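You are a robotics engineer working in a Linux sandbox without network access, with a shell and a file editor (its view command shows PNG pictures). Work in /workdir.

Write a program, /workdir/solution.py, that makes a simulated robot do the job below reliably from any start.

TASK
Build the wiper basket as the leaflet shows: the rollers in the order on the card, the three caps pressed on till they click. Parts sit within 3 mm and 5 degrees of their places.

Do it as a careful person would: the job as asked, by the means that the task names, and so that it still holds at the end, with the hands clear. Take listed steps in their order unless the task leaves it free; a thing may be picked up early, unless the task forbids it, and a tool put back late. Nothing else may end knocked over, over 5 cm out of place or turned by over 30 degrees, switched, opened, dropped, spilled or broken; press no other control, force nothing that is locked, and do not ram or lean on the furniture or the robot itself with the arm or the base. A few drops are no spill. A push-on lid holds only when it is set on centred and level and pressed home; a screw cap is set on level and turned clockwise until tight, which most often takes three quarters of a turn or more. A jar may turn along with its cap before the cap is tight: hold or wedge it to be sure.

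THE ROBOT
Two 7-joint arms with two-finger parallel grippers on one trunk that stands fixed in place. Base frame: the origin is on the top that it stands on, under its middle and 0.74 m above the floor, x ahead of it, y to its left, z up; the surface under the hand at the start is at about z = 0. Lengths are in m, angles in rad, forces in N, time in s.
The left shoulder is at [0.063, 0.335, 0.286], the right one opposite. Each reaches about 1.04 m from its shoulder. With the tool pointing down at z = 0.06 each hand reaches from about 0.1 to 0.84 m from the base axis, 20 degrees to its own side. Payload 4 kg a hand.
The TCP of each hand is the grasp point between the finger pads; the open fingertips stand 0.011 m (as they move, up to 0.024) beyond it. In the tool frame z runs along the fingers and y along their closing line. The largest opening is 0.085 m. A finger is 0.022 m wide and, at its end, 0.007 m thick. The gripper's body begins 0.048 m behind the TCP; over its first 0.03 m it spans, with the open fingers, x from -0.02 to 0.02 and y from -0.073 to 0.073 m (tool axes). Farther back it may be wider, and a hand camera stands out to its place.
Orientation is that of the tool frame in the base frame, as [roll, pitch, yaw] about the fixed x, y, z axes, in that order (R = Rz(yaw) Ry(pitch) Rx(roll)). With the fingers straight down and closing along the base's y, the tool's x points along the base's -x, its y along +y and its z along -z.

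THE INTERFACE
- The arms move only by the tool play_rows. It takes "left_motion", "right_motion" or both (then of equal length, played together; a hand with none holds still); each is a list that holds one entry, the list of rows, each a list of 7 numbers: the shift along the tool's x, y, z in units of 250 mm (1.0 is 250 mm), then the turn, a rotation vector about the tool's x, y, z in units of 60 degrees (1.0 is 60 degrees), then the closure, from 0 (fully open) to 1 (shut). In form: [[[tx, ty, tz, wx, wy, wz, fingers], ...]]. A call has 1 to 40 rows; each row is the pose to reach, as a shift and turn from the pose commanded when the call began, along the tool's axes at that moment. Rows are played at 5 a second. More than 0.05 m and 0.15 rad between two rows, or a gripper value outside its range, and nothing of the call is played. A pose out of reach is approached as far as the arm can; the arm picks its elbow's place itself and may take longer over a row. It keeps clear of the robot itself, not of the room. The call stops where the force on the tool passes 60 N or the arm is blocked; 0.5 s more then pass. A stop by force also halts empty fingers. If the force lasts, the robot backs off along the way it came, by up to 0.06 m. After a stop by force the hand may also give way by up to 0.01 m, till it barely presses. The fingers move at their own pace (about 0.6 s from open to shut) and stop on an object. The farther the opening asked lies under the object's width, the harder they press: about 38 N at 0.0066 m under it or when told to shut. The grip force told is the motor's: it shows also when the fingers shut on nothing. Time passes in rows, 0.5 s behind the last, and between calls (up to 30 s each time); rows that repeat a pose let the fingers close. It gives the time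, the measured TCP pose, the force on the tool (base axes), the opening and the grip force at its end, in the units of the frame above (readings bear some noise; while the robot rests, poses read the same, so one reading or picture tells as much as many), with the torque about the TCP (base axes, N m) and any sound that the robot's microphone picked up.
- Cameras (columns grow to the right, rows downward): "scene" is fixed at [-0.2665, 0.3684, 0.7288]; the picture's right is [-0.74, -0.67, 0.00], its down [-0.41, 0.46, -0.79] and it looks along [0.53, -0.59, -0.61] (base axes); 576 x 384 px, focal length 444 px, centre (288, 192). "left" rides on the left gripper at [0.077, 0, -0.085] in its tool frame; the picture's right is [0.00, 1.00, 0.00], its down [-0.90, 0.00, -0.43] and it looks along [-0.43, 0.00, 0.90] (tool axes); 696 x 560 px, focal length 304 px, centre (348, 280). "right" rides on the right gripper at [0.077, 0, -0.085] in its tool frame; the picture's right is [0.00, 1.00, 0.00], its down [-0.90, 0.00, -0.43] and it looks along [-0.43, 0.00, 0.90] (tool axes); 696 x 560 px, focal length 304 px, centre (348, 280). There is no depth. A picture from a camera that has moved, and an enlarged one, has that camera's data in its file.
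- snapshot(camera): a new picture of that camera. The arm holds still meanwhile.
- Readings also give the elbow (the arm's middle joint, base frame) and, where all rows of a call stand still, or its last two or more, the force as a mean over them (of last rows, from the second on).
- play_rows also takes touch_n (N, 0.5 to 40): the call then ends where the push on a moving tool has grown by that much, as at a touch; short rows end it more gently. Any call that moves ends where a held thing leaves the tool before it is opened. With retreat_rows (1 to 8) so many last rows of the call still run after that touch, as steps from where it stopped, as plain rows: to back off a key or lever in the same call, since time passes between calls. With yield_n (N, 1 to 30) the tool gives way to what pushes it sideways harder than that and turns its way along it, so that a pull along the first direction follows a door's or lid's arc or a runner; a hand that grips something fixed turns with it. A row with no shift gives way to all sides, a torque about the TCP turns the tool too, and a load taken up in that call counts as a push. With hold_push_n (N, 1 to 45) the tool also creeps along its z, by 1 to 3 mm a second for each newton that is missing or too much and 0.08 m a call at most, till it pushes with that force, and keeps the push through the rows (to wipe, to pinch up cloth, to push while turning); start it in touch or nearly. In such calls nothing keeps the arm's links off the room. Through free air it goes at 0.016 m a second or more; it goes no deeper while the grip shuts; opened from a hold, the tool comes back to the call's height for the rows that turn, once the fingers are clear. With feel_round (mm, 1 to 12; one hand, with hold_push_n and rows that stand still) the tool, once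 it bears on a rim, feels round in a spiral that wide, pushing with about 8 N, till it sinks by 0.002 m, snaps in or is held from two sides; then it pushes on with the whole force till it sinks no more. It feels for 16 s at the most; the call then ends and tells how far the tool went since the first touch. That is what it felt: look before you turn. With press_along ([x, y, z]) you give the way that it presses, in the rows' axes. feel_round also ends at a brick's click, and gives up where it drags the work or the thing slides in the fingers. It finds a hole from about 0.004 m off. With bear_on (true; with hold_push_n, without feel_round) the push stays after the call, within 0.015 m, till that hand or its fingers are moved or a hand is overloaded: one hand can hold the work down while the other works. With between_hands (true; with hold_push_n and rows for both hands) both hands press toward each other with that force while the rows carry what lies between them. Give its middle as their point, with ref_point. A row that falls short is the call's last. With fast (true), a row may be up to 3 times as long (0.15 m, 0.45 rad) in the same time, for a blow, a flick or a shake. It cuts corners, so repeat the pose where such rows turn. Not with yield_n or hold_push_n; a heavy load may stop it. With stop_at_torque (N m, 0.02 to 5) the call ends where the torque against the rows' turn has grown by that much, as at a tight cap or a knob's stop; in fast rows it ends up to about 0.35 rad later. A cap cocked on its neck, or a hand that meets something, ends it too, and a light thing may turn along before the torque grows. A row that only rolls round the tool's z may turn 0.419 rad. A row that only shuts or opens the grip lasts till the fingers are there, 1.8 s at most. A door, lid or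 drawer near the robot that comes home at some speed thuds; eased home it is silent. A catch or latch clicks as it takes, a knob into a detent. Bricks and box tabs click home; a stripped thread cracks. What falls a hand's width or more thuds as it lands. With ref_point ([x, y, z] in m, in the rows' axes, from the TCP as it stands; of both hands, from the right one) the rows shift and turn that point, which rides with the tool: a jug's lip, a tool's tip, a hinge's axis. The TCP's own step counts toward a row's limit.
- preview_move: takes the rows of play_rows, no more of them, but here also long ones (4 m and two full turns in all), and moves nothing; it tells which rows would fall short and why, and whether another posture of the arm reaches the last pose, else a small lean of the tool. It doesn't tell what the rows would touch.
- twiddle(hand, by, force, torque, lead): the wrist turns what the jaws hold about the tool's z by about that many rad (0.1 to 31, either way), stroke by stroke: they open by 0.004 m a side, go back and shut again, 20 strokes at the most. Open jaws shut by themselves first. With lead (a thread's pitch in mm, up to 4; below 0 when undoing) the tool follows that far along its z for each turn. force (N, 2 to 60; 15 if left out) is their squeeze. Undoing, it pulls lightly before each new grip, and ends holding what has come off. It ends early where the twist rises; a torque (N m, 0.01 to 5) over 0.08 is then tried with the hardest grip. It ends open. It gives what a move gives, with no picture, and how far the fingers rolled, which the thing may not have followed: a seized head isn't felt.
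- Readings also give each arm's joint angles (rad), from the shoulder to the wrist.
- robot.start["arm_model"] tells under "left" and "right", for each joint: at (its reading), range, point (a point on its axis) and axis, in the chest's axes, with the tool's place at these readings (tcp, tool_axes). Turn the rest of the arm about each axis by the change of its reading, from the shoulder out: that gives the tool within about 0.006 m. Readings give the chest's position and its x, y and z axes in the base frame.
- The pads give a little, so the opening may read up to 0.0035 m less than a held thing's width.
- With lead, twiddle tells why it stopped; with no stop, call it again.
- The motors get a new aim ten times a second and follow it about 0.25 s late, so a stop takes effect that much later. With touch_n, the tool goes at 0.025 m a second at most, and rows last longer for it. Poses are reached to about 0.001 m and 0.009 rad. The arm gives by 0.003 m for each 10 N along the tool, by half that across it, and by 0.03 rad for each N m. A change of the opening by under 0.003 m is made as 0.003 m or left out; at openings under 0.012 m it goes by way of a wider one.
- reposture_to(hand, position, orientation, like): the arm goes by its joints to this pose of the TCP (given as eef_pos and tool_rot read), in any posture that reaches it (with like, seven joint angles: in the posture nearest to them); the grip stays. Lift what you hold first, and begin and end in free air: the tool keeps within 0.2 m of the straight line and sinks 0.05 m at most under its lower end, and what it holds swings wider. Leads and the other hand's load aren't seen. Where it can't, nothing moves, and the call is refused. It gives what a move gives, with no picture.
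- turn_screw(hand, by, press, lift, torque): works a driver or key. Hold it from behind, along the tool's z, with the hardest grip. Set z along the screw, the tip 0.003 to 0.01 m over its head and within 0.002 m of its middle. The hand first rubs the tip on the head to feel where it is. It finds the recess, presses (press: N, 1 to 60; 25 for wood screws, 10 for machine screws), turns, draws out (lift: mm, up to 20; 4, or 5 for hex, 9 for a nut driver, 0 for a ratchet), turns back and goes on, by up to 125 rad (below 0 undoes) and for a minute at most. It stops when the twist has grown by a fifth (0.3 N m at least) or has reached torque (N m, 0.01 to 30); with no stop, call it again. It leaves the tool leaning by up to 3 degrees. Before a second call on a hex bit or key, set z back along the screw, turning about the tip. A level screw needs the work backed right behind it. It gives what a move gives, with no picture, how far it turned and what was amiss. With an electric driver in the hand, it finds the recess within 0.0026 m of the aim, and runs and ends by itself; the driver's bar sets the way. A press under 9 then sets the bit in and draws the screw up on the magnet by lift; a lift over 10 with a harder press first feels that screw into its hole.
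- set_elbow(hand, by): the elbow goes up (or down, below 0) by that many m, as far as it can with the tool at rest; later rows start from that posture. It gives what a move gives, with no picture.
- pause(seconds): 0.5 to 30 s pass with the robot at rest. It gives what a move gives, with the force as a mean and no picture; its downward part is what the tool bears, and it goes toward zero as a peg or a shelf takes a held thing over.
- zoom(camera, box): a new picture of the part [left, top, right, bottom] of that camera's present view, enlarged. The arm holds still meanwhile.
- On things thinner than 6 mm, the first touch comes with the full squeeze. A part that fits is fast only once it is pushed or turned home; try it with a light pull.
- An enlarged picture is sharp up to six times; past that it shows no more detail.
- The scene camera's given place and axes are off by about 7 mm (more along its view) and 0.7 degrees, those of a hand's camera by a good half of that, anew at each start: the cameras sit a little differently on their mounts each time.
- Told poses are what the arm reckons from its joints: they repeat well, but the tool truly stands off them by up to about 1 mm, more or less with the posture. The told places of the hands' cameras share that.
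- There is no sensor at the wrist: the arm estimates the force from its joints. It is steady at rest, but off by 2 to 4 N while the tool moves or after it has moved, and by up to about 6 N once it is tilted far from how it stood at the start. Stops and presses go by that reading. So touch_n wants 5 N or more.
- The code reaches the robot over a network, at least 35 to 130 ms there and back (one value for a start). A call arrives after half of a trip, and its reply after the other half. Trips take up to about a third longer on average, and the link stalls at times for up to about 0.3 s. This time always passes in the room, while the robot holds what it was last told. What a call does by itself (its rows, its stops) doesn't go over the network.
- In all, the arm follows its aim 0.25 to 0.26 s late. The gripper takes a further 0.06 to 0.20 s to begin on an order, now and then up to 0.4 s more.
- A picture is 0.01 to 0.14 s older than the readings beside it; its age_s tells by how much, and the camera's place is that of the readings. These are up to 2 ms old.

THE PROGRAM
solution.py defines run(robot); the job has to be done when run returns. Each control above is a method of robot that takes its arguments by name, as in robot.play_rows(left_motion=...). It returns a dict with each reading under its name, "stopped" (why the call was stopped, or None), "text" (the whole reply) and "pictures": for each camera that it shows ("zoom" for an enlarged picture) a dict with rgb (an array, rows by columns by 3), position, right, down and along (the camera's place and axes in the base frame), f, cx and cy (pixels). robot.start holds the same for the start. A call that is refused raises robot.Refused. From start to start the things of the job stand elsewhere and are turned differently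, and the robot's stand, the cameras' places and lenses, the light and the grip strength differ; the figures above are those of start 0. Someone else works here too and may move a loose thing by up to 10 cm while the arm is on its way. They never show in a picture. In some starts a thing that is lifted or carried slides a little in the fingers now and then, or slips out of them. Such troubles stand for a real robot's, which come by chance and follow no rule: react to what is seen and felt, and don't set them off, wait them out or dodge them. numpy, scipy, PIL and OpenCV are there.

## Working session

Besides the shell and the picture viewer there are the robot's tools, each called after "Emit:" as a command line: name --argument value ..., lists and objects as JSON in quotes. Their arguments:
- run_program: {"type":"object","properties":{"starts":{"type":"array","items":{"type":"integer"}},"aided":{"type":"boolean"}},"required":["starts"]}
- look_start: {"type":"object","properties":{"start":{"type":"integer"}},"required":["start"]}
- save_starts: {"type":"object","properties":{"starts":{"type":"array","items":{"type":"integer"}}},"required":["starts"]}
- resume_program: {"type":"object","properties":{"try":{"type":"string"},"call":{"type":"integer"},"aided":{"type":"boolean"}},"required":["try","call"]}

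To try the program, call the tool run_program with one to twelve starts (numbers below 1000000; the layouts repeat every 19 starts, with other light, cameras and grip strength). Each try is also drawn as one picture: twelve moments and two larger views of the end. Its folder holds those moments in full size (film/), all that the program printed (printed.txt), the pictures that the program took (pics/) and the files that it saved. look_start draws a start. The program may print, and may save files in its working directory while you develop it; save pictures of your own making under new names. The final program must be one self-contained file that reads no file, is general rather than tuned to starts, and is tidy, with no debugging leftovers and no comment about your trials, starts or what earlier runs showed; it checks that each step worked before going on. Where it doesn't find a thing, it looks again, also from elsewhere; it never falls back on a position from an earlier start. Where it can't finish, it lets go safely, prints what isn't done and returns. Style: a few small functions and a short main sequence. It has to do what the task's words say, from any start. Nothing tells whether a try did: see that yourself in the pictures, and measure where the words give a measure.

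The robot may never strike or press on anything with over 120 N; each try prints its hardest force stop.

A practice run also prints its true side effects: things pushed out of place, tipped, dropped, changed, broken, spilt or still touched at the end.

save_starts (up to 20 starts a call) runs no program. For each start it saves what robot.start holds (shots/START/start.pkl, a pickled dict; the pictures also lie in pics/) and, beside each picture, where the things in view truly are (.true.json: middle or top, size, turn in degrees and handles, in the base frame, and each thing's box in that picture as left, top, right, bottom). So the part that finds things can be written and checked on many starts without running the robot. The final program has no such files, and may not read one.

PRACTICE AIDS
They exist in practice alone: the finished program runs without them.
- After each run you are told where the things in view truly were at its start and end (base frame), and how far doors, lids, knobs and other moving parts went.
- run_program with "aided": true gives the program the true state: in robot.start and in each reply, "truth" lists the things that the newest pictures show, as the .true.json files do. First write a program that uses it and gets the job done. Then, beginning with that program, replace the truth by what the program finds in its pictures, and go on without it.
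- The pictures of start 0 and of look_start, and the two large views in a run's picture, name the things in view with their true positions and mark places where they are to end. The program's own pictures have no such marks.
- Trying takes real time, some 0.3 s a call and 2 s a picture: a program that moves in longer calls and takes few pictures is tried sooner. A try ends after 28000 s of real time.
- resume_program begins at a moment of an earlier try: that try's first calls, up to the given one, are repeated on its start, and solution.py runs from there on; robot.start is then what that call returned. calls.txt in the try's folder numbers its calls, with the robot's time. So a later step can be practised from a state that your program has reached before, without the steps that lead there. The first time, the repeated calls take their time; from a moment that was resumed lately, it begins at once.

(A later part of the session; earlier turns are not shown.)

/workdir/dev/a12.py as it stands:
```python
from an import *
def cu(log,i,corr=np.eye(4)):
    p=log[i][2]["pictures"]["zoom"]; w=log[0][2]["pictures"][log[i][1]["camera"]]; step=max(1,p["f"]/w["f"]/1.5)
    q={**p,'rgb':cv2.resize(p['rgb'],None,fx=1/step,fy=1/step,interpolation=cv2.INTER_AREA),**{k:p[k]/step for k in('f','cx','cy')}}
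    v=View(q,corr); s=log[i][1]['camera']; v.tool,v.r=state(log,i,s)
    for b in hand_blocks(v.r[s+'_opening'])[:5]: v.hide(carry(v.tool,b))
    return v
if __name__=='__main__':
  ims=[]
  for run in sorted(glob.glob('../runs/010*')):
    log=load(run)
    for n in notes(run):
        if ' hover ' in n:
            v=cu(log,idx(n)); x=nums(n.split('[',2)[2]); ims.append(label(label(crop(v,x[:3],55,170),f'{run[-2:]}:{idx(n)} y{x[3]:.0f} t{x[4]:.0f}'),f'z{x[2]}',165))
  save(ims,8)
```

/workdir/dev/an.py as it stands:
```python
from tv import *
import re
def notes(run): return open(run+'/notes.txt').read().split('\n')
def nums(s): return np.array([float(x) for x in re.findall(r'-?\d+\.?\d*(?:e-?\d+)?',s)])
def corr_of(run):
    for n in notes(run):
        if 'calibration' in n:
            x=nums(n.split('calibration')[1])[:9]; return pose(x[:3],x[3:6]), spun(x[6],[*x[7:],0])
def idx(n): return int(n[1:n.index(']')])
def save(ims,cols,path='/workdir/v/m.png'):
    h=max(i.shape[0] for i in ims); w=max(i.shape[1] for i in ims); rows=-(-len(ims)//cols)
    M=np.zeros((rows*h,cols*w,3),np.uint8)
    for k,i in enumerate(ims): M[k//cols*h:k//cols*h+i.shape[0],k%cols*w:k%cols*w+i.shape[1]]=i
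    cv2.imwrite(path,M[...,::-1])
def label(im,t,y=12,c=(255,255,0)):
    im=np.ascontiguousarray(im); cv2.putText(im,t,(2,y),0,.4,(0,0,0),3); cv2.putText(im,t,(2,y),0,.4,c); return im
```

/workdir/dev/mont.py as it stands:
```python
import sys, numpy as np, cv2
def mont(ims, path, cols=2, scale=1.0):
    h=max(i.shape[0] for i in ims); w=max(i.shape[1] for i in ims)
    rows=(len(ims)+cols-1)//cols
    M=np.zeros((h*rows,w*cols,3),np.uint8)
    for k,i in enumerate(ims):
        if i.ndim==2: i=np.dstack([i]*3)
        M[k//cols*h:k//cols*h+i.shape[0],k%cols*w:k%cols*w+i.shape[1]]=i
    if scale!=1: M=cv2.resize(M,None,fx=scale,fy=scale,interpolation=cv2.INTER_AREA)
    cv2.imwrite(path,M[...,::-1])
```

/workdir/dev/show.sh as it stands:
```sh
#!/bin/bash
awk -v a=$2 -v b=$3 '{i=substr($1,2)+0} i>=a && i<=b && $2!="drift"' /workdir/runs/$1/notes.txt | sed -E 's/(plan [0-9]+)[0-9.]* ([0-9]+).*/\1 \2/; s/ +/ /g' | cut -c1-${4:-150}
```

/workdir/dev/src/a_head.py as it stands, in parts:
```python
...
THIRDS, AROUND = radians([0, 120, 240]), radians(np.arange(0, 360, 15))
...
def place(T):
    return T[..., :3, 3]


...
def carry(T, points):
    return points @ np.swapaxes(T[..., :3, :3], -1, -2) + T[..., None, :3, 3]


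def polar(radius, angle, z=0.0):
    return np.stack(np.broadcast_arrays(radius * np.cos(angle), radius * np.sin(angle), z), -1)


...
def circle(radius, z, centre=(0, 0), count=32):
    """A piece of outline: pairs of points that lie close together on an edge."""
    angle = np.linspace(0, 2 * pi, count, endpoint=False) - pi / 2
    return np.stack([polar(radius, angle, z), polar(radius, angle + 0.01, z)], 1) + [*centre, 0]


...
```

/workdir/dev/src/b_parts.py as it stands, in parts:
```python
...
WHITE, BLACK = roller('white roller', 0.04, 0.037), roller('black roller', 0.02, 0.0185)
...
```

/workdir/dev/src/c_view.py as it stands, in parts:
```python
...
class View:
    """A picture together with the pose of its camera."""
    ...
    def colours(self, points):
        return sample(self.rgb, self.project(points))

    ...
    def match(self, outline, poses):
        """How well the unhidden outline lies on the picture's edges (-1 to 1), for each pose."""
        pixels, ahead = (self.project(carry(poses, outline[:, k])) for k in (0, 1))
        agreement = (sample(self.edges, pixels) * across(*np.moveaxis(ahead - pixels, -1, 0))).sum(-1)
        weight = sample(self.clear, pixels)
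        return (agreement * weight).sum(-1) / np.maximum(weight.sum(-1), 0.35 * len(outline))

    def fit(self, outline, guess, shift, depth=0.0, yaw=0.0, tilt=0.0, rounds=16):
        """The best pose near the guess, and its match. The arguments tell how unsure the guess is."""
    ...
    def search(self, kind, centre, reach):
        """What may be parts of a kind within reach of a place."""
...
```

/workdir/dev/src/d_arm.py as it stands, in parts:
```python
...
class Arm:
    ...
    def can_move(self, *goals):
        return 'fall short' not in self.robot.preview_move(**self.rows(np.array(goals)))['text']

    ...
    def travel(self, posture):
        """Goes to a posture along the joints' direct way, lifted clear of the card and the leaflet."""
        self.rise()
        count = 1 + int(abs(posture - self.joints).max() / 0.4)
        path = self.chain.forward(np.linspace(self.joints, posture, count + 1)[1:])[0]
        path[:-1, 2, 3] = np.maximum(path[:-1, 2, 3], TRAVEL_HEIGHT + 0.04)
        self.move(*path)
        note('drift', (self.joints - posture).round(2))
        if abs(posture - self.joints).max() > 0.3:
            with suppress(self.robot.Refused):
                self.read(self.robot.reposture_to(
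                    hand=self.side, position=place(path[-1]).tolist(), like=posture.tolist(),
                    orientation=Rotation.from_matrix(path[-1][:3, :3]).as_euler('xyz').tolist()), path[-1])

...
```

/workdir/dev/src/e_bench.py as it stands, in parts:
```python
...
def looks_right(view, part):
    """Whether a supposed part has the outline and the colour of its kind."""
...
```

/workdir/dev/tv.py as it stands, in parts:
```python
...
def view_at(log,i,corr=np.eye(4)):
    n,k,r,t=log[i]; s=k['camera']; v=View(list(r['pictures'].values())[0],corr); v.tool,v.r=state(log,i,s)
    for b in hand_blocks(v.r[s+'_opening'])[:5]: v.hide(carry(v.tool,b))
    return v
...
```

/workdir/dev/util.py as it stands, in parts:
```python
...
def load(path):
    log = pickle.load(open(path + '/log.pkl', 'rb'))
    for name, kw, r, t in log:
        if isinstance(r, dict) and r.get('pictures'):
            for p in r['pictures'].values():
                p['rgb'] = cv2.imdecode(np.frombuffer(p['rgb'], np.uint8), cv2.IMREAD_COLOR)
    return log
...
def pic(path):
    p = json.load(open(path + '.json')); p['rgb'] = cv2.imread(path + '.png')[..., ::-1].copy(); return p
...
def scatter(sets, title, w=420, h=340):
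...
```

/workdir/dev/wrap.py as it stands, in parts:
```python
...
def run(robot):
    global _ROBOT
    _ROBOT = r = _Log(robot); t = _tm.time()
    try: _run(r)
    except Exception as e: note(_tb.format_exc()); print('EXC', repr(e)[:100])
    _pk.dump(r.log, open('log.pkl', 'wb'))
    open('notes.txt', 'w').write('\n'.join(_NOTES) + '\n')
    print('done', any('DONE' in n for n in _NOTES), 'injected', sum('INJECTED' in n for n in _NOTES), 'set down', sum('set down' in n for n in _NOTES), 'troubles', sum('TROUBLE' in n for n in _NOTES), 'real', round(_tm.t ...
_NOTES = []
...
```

View /workdir/v/m.png

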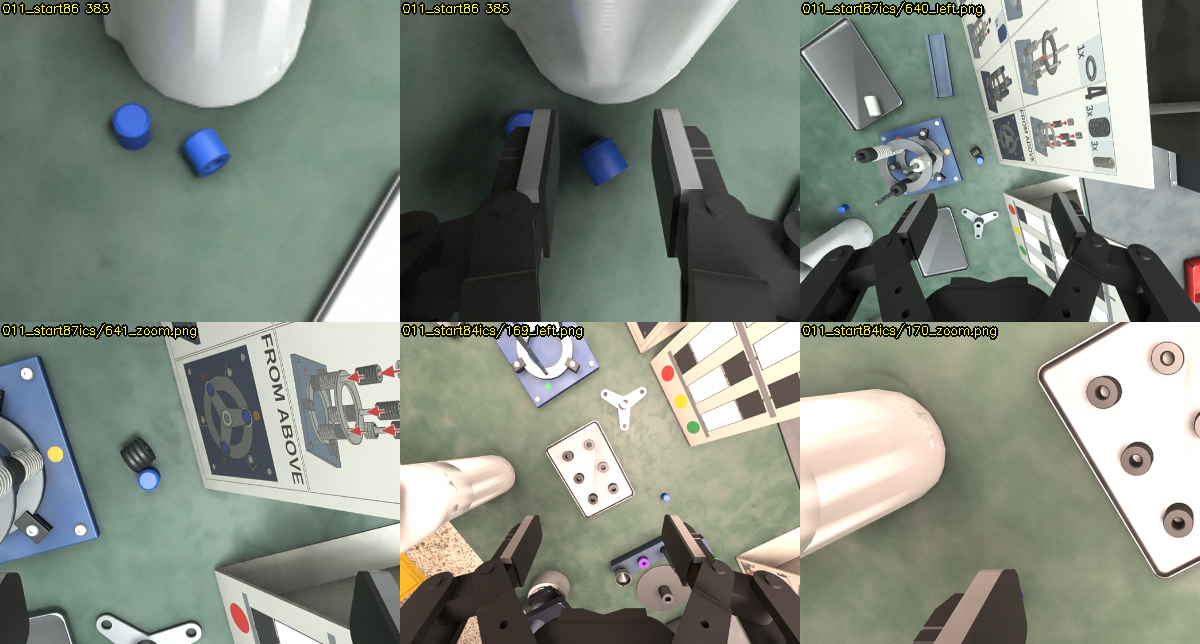

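```bash
cd /workdir/dev; ./show.sh 011_start78 276 335 170 | grep -v EVENT; python3 - <<'E'
from a12 import *
run='../runs/011_start78'; log=load(run); corr,_=corr_of(run); ims=[]
for i in (305,317,330,457):
    r=log[i][2]; print(i,log[i][0],np.round(r['left_eef_pos'],3),np.round(r['left_tool_rot'],2),r['left_wrist_force'],np.round(r['left_joint angles'],2),[s for s in r['text'].split('\n') if 'leant' in s or 'touch' in s][:2])
    j=next(k for k in range(i,0,-1) if log[k][0]=='zoom'); ims.append(label(cv2.resize(cu(log,j,corr).rgb.astype(np.uint8),(400,322)),f'{j}'))
save(ims,4)
E
```

```text
[276] TROUBLE the part slipped from the fingers
[276] plan 0 4
[279] loose wr(180,650)0.63 c(379,309)0.55 c(284,-27)0.73 c(335,36)0.74 c(159,31)0.73 s(378,149)0.77 br(159,125)0.73 fb(205,249)0.55
[279] plan 9 6
[283] confirm black roller False [0.1595 0.1248 0.004 ] 0.0 0.6679
[285] confirm black roller True [0.16 0.1238 0.004 ] 0.0 0.5802
[288] gripped 0.0232 [ 1.7 -0.9 1.5]
[289] plan 5 2
[294] aim 0.7431 [ 1. -0.1 0.4] [ 0. -0.5 -0. ] base 0.4064 [-0.04 -0.24] 0.0232 fits 0.7431 0.7433
[296] lowered [-0.2 0.3 0.2] -0.0 True
[298] plan 75 1
[304] confirm fallen black roller False [0.2053 0.249 0.004 ] 0.721 0.5151
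[305] TROUBLE stopped in row 5 (left hand): the force on the tool passed its limit at 60 N (the readings are from 
[306] plan 0 15
[310] loose wr(180,650)0.63 c(379,309)0.55 c(284,-27)0.73 c(335,36)0.74 c(159,31)0.73 s(378,149)0.77 fb(202,247)0.51
[310] plan 71 1
[314] confirm fallen black roller False [0.2052 0.2491 0.004 ] 0.7037 0.5177
[316] confirm fallen black roller True [0.2047 0.2493 0.004 ] 0.7125 0.4561
[317] TROUBLE stopped in row 2 (left hand): the force on the tool passed its limit at 67 N (the readings are from 
[319] plan 0 16
[323] loose wr(180,650)0.63 c(379,309)0.55 c(284,-27)0.73 c(335,36)0.74 c(159,31)0.73 s(378,149)0.77 fb(202,247)0.50
[323] plan 75 1
[327] confirm fallen black roller False [0.2051 0.249 0.004 ] 0.7035 0.5107
[329] confirm fallen black roller True [0.2048 0.2493 0.004 ] 0.7048 0.4632
[330] TROUBLE stopped in row 2 (left hand): the force on the tool passed its limit at 60 N (the readings are from 
[331] plan 0 15
[335] loose wr(180,650)0.63 c(379,309)0.55 c(284,-27)0.73 c(335,36)0.74 c(159,31)0.73 s(378,149)0.77 fb(202,248)0.48
[335] plan 80 1
[335] TROUBLE out of reach
[335] plan 0 14
305 play_rows [0.221 0.256 0.108] [ 3.14 -0.8  -2.42] [0.5, 0.9, -2.4] [-0.34  0.64 -0.16  2.22 -0.33  1.02  2.88] []
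317 play_rows [0.214 0.256 0.07 ] [ 3.09 -0.61 -2.43] [0.7, -1.8, 0.9] [-0.33  0.63 -0.3   2.34 -0.23  0.72  2.7 ] []
330 play_rows [0.213 0.255 0.089] [ 3.12 -0.73 -2.45] [0.5, -1.0, -3.4] [-0.36  0.65 -0.26  2.27 -0.26  0.89  2.79] []
457 play_rows [0.213 0.255 0.089] [ 3.11 -0.71 -2.44] [0.2, -1.0, -1.2] [-0.34  0.64 -0.25  2.28 -0.28  0.87  2.79] []
```

View /workdir/v/m.png

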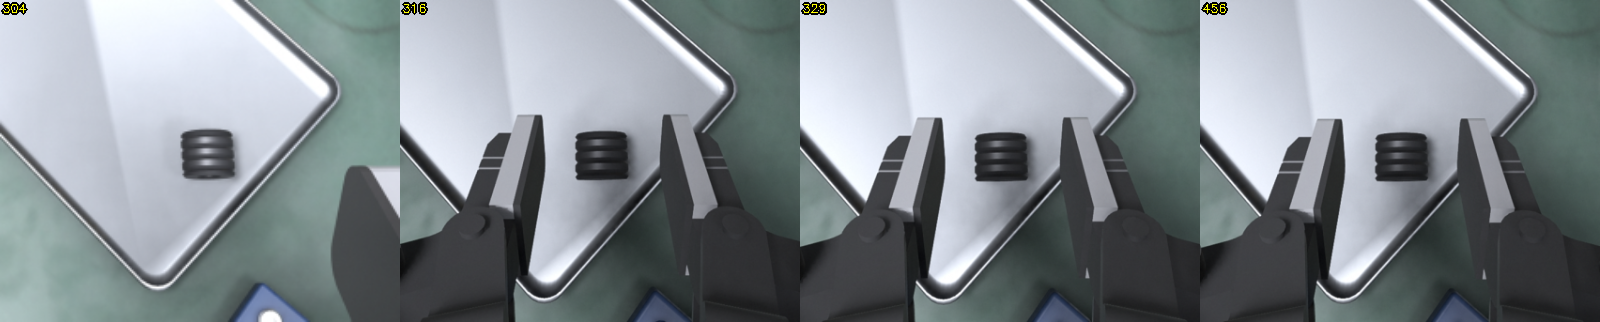

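```bash
cd /workdir/runs/011_start84; awk '{print $4}' calls.txt | tr '\n' ' ' | sed 's/play_rows/p/g; s/snapshot/S/g; s/zoom/Z/g; s/preview_move/v/g; s/reposture_to/R/g'; echo; ls pics | grep png | tr '\n' ' ' | sed 's/.png//g' | cut -c1-1500
```

```text
p p R p p R S Z p S Z p S Z p R S Z p R S Z p R S Z p S p S p R S p S p p R S Z p S Z p R S Z p S Z p R S Z p S Z p p R S Z p p R S Z p S Z p p p R S Z p S Z p p R S Z p S Z p R S Z p S Z p R S Z p S Z p p R S Z p p v Z p S Z p S Z p S Z p S Z p p R S Z p S Z p R S Z 
000_left 000_right 000_scene 010_left 011_zoom 014_left 015_zoom 018_left 019_zoom 023_left 024_zoom 028_left 029_zoom 033_left 034_zoom 037_left 040_left 044_left 047_left 052_left 053_zoom 057_left 058_zoom 062_left 063_zoom 067_left 068_zoom 072_left 073_zoom 076_left 077_zoom 082_left 083_zoom 089_left 090_zoom 093_left 094_zoom 100_left 101_zoom 104_left 105_zoom 110_left 111_zoom 114_left 115_zoom 119_left 120_zoom 122_left 123_zoom 127_left 128_zoom 131_left 132_zoom 137_left 138_zoom 143_zoom 145_left 146_zoom 148_left 149_zoom 152_left 153_zoom 155_left 156_zoom 161_left 162_zoom 164_left 165_zoom 169_left 170_zoom 
```

```bash
cd /workdir/dev; python3 - <<'E'
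from a12 import *
save([label(cv2.resize(cv2.imread(f'../runs/011_start84/pics/{n}.png')[...,::-1],(464,373)),n) for n in ('037_left','072_left','073_zoom','068_zoom','110_left','111_zoom')],3)
E
```

```text
(no output)
```

View /workdir/v/m.png

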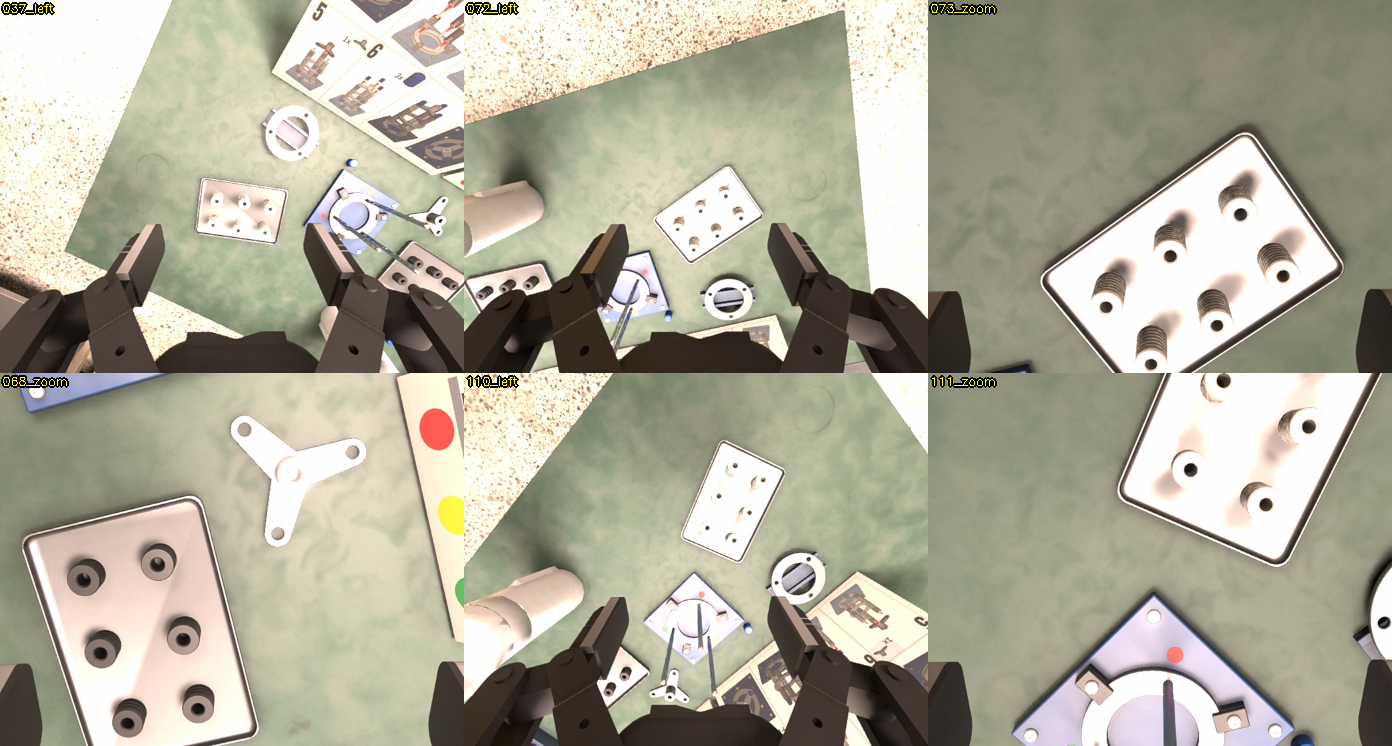

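```bash
cd /workdir/dev; cat > oe.py <<'E'
from a12 import *
from util import pic
def V(n,run='011_start84'):
    p=pic(f'../runs/{run}/pics/{n}')
    if 'zoom' in n:
        s=min(1,1.5*304/p['f']); p={**p,'rgb':cv2.resize(p['rgb'],None,fx=s,fy=s,interpolation=cv2.INTER_AREA),**{k:p[k]*s for k in('f','cx','cy')}}
    return View(p)
if __name__=='__main__':
  W=np.array([[.143,.75],[.159,.696],[.184,.643],[.194,.768],[.218,.715],[.236,.662]])
  for n in ('037_left','072_left','073_zoom','110_left','111_zoom'):
    v=V(n); print(n)
    for p in v.search(WHITE,[.2,.7,0],.17 if 'zoom' in n else .3):
        if norm(W-place(p.pose)[:2],axis=1).min()<.016:
            T,m=v.fit(WHITE.outline,p.pose,.0015); Tb,mb=v.fit(circle(.0047,.04),p.pose,.0015)
            core,face,beside=np.median([v.colours(carry(p.pose,polar(r,AROUND,.04)))+1 for r in (.002,.0075,.017)],1)
            print('  m %.2f fit %.2f'%(p.match,m),'bore',[round(float(v.match(circle(r,.04),Tb)),2) for r in (.004,.0045,.005,.00555,.01115)],'shift %.1f'%(1000*norm(place(T)-place(Tb))),core.round(),face.round(),beside.round(),looks_right(v,p))
E
python3 oe.py
```

```text
037_left
  m 0.53 fit 0.54 bore [0.82, 0.79, 0.74, 0.62, 0.46] shift 0.1 [106.  88.  76.] [256. 256. 255.] [243. 216. 201.] False
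  m 0.47 fit 0.49 bore [0.81, 0.78, 0.72, 0.62, 0.37] shift 0.2 [123. 103.  90.] [256. 256. 255.] [255. 241. 225.] True
  m 0.43 fit 0.46 bore [0.82, 0.78, 0.72, 0.61, 0.32] shift 0.2 [125. 108.  97.] [256. 256. 255.] [255. 234. 221.] True
  m 0.39 fit 0.41 bore [0.8, 0.78, 0.73, 0.63, 0.2] shift 0.5 [134. 114.  99.] [256. 256. 255.] [254. 239. 226.] True
  m 0.34 fit 0.35 bore [0.79, 0.76, 0.69, 0.57, 0.14] shift 0.5 [149. 133. 120.] [256. 256. 255.] [255. 255. 252.] False
  m 0.31 fit 0.35 bore [0.8, 0.77, 0.71, 0.61, 0.12] shift 0.4 [139. 122. 109.] [256. 256. 255.] [255. 255. 250.] False
072_left
  m 0.37 fit 0.39 bore [0.83, 0.81, 0.76, 0.64, 0.16] shift 0.3 [99. 83. 74.] [256. 256. 255.] [256. 256. 256.] True
  m 0.36 fit 0.36 bore [0.83, 0.8, 0.73, 0.6, 0.15] shift 0.3 [109.  94.  84.] [256. 256. 256.] [256. 256. 256.] True
  m 0.37 fit 0.40 bore [0.83, 0.81, 0.74, 0.63, 0.18] shift 0.3 [107.  91.  80.] [256. 256. 255.] [256. 256. 254.] True
  m 0.37 fit 0.37 bore [0.82, 0.8, 0.73, 0.6, 0.17] shift 0.0 [107.  91.  82.] [256. 256. 255.] [256. 256. 256.] True
  m 0.36 fit 0.37 bore [0.82, 0.79, 0.72, 0.6, 0.16] shift 0.3 [122. 106.  95.] [256. 256. 255.] [256. 256. 256.] True
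  m 0.33 fit 0.37 bore [0.82, 0.79, 0.72, 0.61, 0.15] shift 0.3 [116. 100.  89.] [256. 256. 255.] [255. 255. 255.] False
073_zoom
  m 0.54 fit 0.55 bore [0.88, 0.88, 0.85, 0.77, 0.33] shift 0.4 [50. 41. 38.] [256. 256. 256.] [250. 248. 245.] True
  m 0.52 fit 0.55 bore [0.87, 0.88, 0.86, 0.79, 0.33] shift 0.2 [46. 38. 33.] [256. 256. 256.] [255. 255. 254.] True
  m 0.52 fit 0.53 bore [0.87, 0.88, 0.86, 0.78, 0.31] shift 0.2 [50. 43. 40.] [256. 256. 256.] [255. 255. 255.] True
  m 0.51 fit 0.53 bore [0.87, 0.88, 0.85, 0.78, 0.3] shift 0.1 [55. 47. 44.] [256. 256. 256.] [256. 256. 256.] True
  m 0.51 fit 0.52 bore [0.87, 0.88, 0.85, 0.77, 0.3] shift 0.1 [64. 55. 50.] [256. 256. 256.] [256. 255. 256.] True
  m 0.60 fit 0.61 bore [0.87, 0.88, 0.85, 0.77, 0.41] shift 0.1 [55. 47. 43.] [255. 255. 255.] [123. 105.  93.] False
110_left
  m 0.38 fit 0.40 bore [0.84, 0.84, 0.79, 0.68, 0.14] shift 0.2 [126. 109.  98.] [256. 256. 255.] [256. 255. 255.] True
  m 0.39 fit 0.40 bore [0.84, 0.82, 0.77, 0.65, 0.18] shift 0.2 [96. 80. 70.] [256. 256. 255.] [256. 256. 256.] True
  m 0.36 fit 0.36 bore [0.85, 0.82, 0.75, 0.62, 0.13] shift 0.4 [88. 73. 63.] [256. 256. 256.] [255. 255. 255.] True
  m 0.35 fit 0.35 bore [0.83, 0.81, 0.75, 0.62, 0.12] shift 0.0 [101.  84.  72.] [256. 256. 255.] [256. 256. 256.] False
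  m 0.35 fit 0.36 bore [0.84, 0.83, 0.78, 0.67, 0.08] shift 0.2 [98. 83. 73.] [256. 256. 256.] [256. 256. 256.] True
  m 0.36 fit 0.36 bore [0.85, 0.83, 0.76, 0.65, 0.11] shift 0.3 [77. 63. 55.] [256. 256. 255.] [256. 256. 256.] True
111_zoom
  m 0.54 fit 0.57 bore [0.88, 0.89, 0.84, 0.72, 0.43] shift 0.2 [31. 26. 25.] [256. 256. 256.] [255. 255. 253.] True
  m 0.50 fit 0.50 bore [0.88, 0.88, 0.84, 0.71, 0.33] shift 0.2 [57. 48. 42.] [256. 256. 256.] [255. 255. 255.] True
  m 0.49 fit 0.50 bore [0.87, 0.88, 0.83, 0.69, 0.32] shift 0.2 [62. 52. 45.] [256. 256. 256.] [256. 255. 249.] True
  m 0.51 fit 0.54 bore [0.64, 0.75, 0.76, 0.71, 0.32] shift 0.4 [60. 51. 44.] [256. 256. 256.] [255. 254. 240.] False
```

Emit:
save_starts --starts '[100,101,102,103,104,105,106,107,108,109,110,111,112,113,114,115,116,117,118,119]'

```text
shots/100: start.pkl, pics/000_scene.true.json, pics/000_right.true.json, pics/000_left.true.json
shots/101: start.pkl, pics/000_scene.true.json, pics/000_right.true.json, pics/000_left.true.json
shots/102: start.pkl, pics/000_scene.true.json, pics/000_right.true.json, pics/000_left.true.json
shots/103: start.pkl, pics/000_scene.true.json, pics/000_right.true.json, pics/000_left.true.json
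shots/104: start.pkl, pics/000_scene.true.json, pics/000_right.true.json, pics/000_left.true.json
shots/105: start.pkl, pics/000_scene.true.json, pics/000_right.true.json, pics/000_left.true.json
shots/106: start.pkl, pics/000_scene.true.json, pics/000_right.true.json, pics/000_left.true.json
shots/107: start.pkl, pics/000_scene.true.json, pics/000_right.true.json, pics/000_left.true.json
shots/108: start.pkl, pics/000_scene.true.json, pics/000_right.true.json, pics/000_left.true.json
shots/109: start.pkl, pics/000_scene.true.json, pics/000_right.true.json, pics/000_left.true.json
shots/110: start.pkl, pics/000_scene.true.json, pics/000_right.true.json, pics/000_left.true.json
shots/111: start.pkl, pics/000_scene.true.json, pics/000_right.true.json, pics/000_left.true.json
shots/112: start.pkl, pics/000_scene.true.json, pics/000_right.true.json, pics/000_left.true.json
shots/113: start.pkl, pics/000_scene.true.json, pics/000_right.true.json, pics/000_left.true.json
shots/114: start.pkl, pics/000_scene.true.json, pics/000_right.true.json, pics/000_left.true.json
shots/115: start.pkl, pics/000_scene.true.json, pics/000_right.true.json, pics/000_left.true.json
shots/116: start.pkl, pics/000_scene.true.json, pics/000_right.true.json, pics/000_left.true.json
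shots/117: start.pkl, pics/000_scene.true.json, pics/000_right.true.json, pics/000_left.true.json
shots/118: start.pkl, pics/000_scene.true.json, pics/000_right.true.json, pics/000_left.true.json
shots/119: start.pkl, pics/000_scene.true.json, pics/000_right.true.json, pics/000_left.true.json
```

```bash
cd /workdir/dev; cat > oe2.py <<'E'
from oe import *
W=np.array([[.236,.28],[.23,.224],[.232,.165],[.29,.277],[.291,.218],[.287,.162]])
for n in ('040_left','068_zoom'):
    v=V(n); print(n)
    for p in list(v.search(BLACK,[.25,.22,0],.17 if 'zoom' in n else .3)):
        if norm(W-place(p.pose)[:2],axis=1).min()<.016:
            core,face,beside=np.median([v.colours(carry(p.pose,polar(r,AROUND,.02)))+1 for r in (.002,.0075,.017)],1)
            print('  m %.2f'%(p.match),core.round(),face.round(),beside.round(),looks_right(v,p))
def stats(rgb):
    h=rgb[-60:,290:410].reshape(-1,3).astype(float).mean(0); r,g,b=rgb.reshape(-1,3).astype(float).T
    return h, (rgb.min(2)>250).mean(), np.median(g)
out=[]
for f in sorted(glob.glob('../shots/*/start.pkl'),key=lambda f:int(f.split('/')[2])):
    s=pickle.load(open(f,'rb'))
    for side in ('left','right'):
        h,sat,med=stats(s['pictures'][side]['rgb']); out.append((int(f.split('/')[2]),side[0],*h,sat,med))
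A=np.array([o[2:] for o in out]); print(len(A))
for name,x in (('hand lum',A[:,1]),('r-b',(A[:,0]-A[:,2])/A[:,1]),('2g-r-b',(2*A[:,1]-A[:,0]-A[:,2])/A[:,1]),('sat',A[:,3]),('median',A[:,4])):
    o=np.argsort(x); print(name,np.percentile(x,[0,5,50,95,100]).round(2),[out[k][:2] for k in o[:3]],[out[k][:2] for k in o[-3:]])
for n in ('000_left','040_left','072_left'): print(stats(cv2.imread(f'../runs/011_start84/pics/{n}.png')[...,::-1]))
E
python3 oe2.py
```

```text
040_left
  m 0.74 [22. 15. 13.] [201. 176. 166.] [255. 255. 250.] False
  m 0.73 [23. 17. 16.] [172. 150. 142.] [256. 256. 255.] False
  m 0.73 [21. 15. 14.] [175. 153. 144.] [256. 255. 255.] False
  m 0.72 [22. 16. 17.] [158. 139. 131.] [256. 255. 255.] False
  m 0.71 [33. 25. 21.] [191. 167. 158.] [255. 254. 241.] False
  m 0.70 [26. 17. 14.] [227. 200. 188.] [255. 253. 238.] False
068_zoom
  m 0.74 [27. 21. 20.] [171. 149. 140.] [256. 250. 234.] False
  m 0.73 [29. 24. 22.] [183. 159. 150.] [246. 218. 205.] False
  m 0.72 [26. 21. 19.] [143. 124. 117.] [255. 236. 222.] False
  m 0.71 [27. 22. 20.] [140. 122. 114.] [256. 248. 233.] False
  m 0.72 [38. 31. 29.] [181. 157. 147.] [225. 199. 187.] False
  m 0.69 [30. 25. 23.] [136. 118. 110.] [228. 202. 190.] False
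78
hand lum [ 17.12  23.34  37.53 106.48 159.04] [(18, 'l'), (105, 'l'), (18, 'r')] [(5, 'r'), (111, 'r'), (109, 'r')]
r-b [-0.12 -0.02  0.12  0.31  0.36] [(114, 'r'), (106, 'r'), (11, 'r')] [(103, 'l'), (10, 'l'), (8, 'l')]
2g-r-b [-0.08  0.    0.09  0.16  0.2 ] [(105, 'r'), (103, 'r'), (106, 'r')] [(5, 'l'), (10, 'l'), (109, 'l')]
sat [0.   0.   0.01 0.05 0.18] [(0, 'l'), (2, 'l'), (7, 'l')] [(3, 'r'), (8, 'r'), (106, 'l')]
median [101.  117.  135.  157.3 177. ] [(18, 'l'), (111, 'l'), (105, 'l')] [(112, 'r'), (8, 'r'), (106, 'l')]
(array([58.316, 47.01 , 35.866]), np.float64(0.1051236658456486), np.float64(184.0))
(array([87.756, 76.316, 69.33 ]), np.float64(0.0641266420361248), np.float64(181.0))
(array([55.225, 45.156, 36.025]), np.float64(0.1262879720853859), np.float64(191.0))
```

```bash
cd /workdir/dev; cat > wb.py <<'E'
from a12 import *
from util import scatter
def ch(c): c=np.asarray(c,float); return np.array([(c[0]-c[2])/c[1],(2*c[1]-c[0]-c[2])/c[1],c[1]])
def one(run):
    try:
        log=load(run); N=notes(run); corr,base=corr_of(run)
    except Exception: return None
    F={'black':[],'white':[]}; tab=[]; hand=[]; ring=[]
    for n in N:
        w=n.split()
        if len(w)>4 and w[1]=='confirm' and w[2] in F and 'False' in n and float(w[-1])>.5:
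            i=idx(n); v=cu(log,i,corr) if log[i][0]=='zoom' else view_at(log,i,corr); x=nums(n.split('False')[1])
            F[w[2]].append(np.median(v.colours(x[:3]+polar(.0075,AROUND,.02 if w[2]=='black' else .04)),0))
    ci=next(idx(n) for n in N if 'calibration' in n)
    for i in range(1,ci):
        if log[i][0]=='snapshot' and log[i][1]['camera']==log[ci][1].get('camera',log[i][1]['camera']):
            v=view_at(log,i,corr); tab.append(np.median(v.rgb[v.bare>0],0)); hand.append(np.median(v.rgb[-60:,290:410].reshape(-1,3),0))
            ring.append(np.median(v.colours(carry(base,polar(.063,THIRDS+pi,.028)[:,None]+polar(.007,AROUND)).reshape(-1,3)),0))
    if not F['black']: return None
    return run[-10:],np.array([ch(c) for c in F['black']]),np.array([ch(c) for c in F['white']]),ch(np.median(tab,0)),ch(np.median(hand,0)),ch(np.median(ring,0))
from multiprocessing import Pool
R=[r for r in Pool(2).map(one,sorted(glob.glob('../runs/00[89]_start*')+glob.glob('../runs/01[01]_start*'))) if r]
ims=[]
for k,nm in ((0,'warm'),(1,'green')):
    for j,ref in ((3,'table'),(4,'hand'),(5,'clamp')):
        ims.append(scatter([(np.concatenate([[r[j][k]]*len(r[1]) for r in R]),np.concatenate([r[1][:,k] for r in R]),(0,0,0)),(np.concatenate([[r[j][k]]*len(r[2]) for r in R if len(r[2])]),np.concatenate([r[2][:,k] for r in R if len(r[2])]),(255,0,0))],f'{nm}: {ref} / roller'))
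save(ims,3); print(len(R))
E
python3 wb.py
```

```text
38
```

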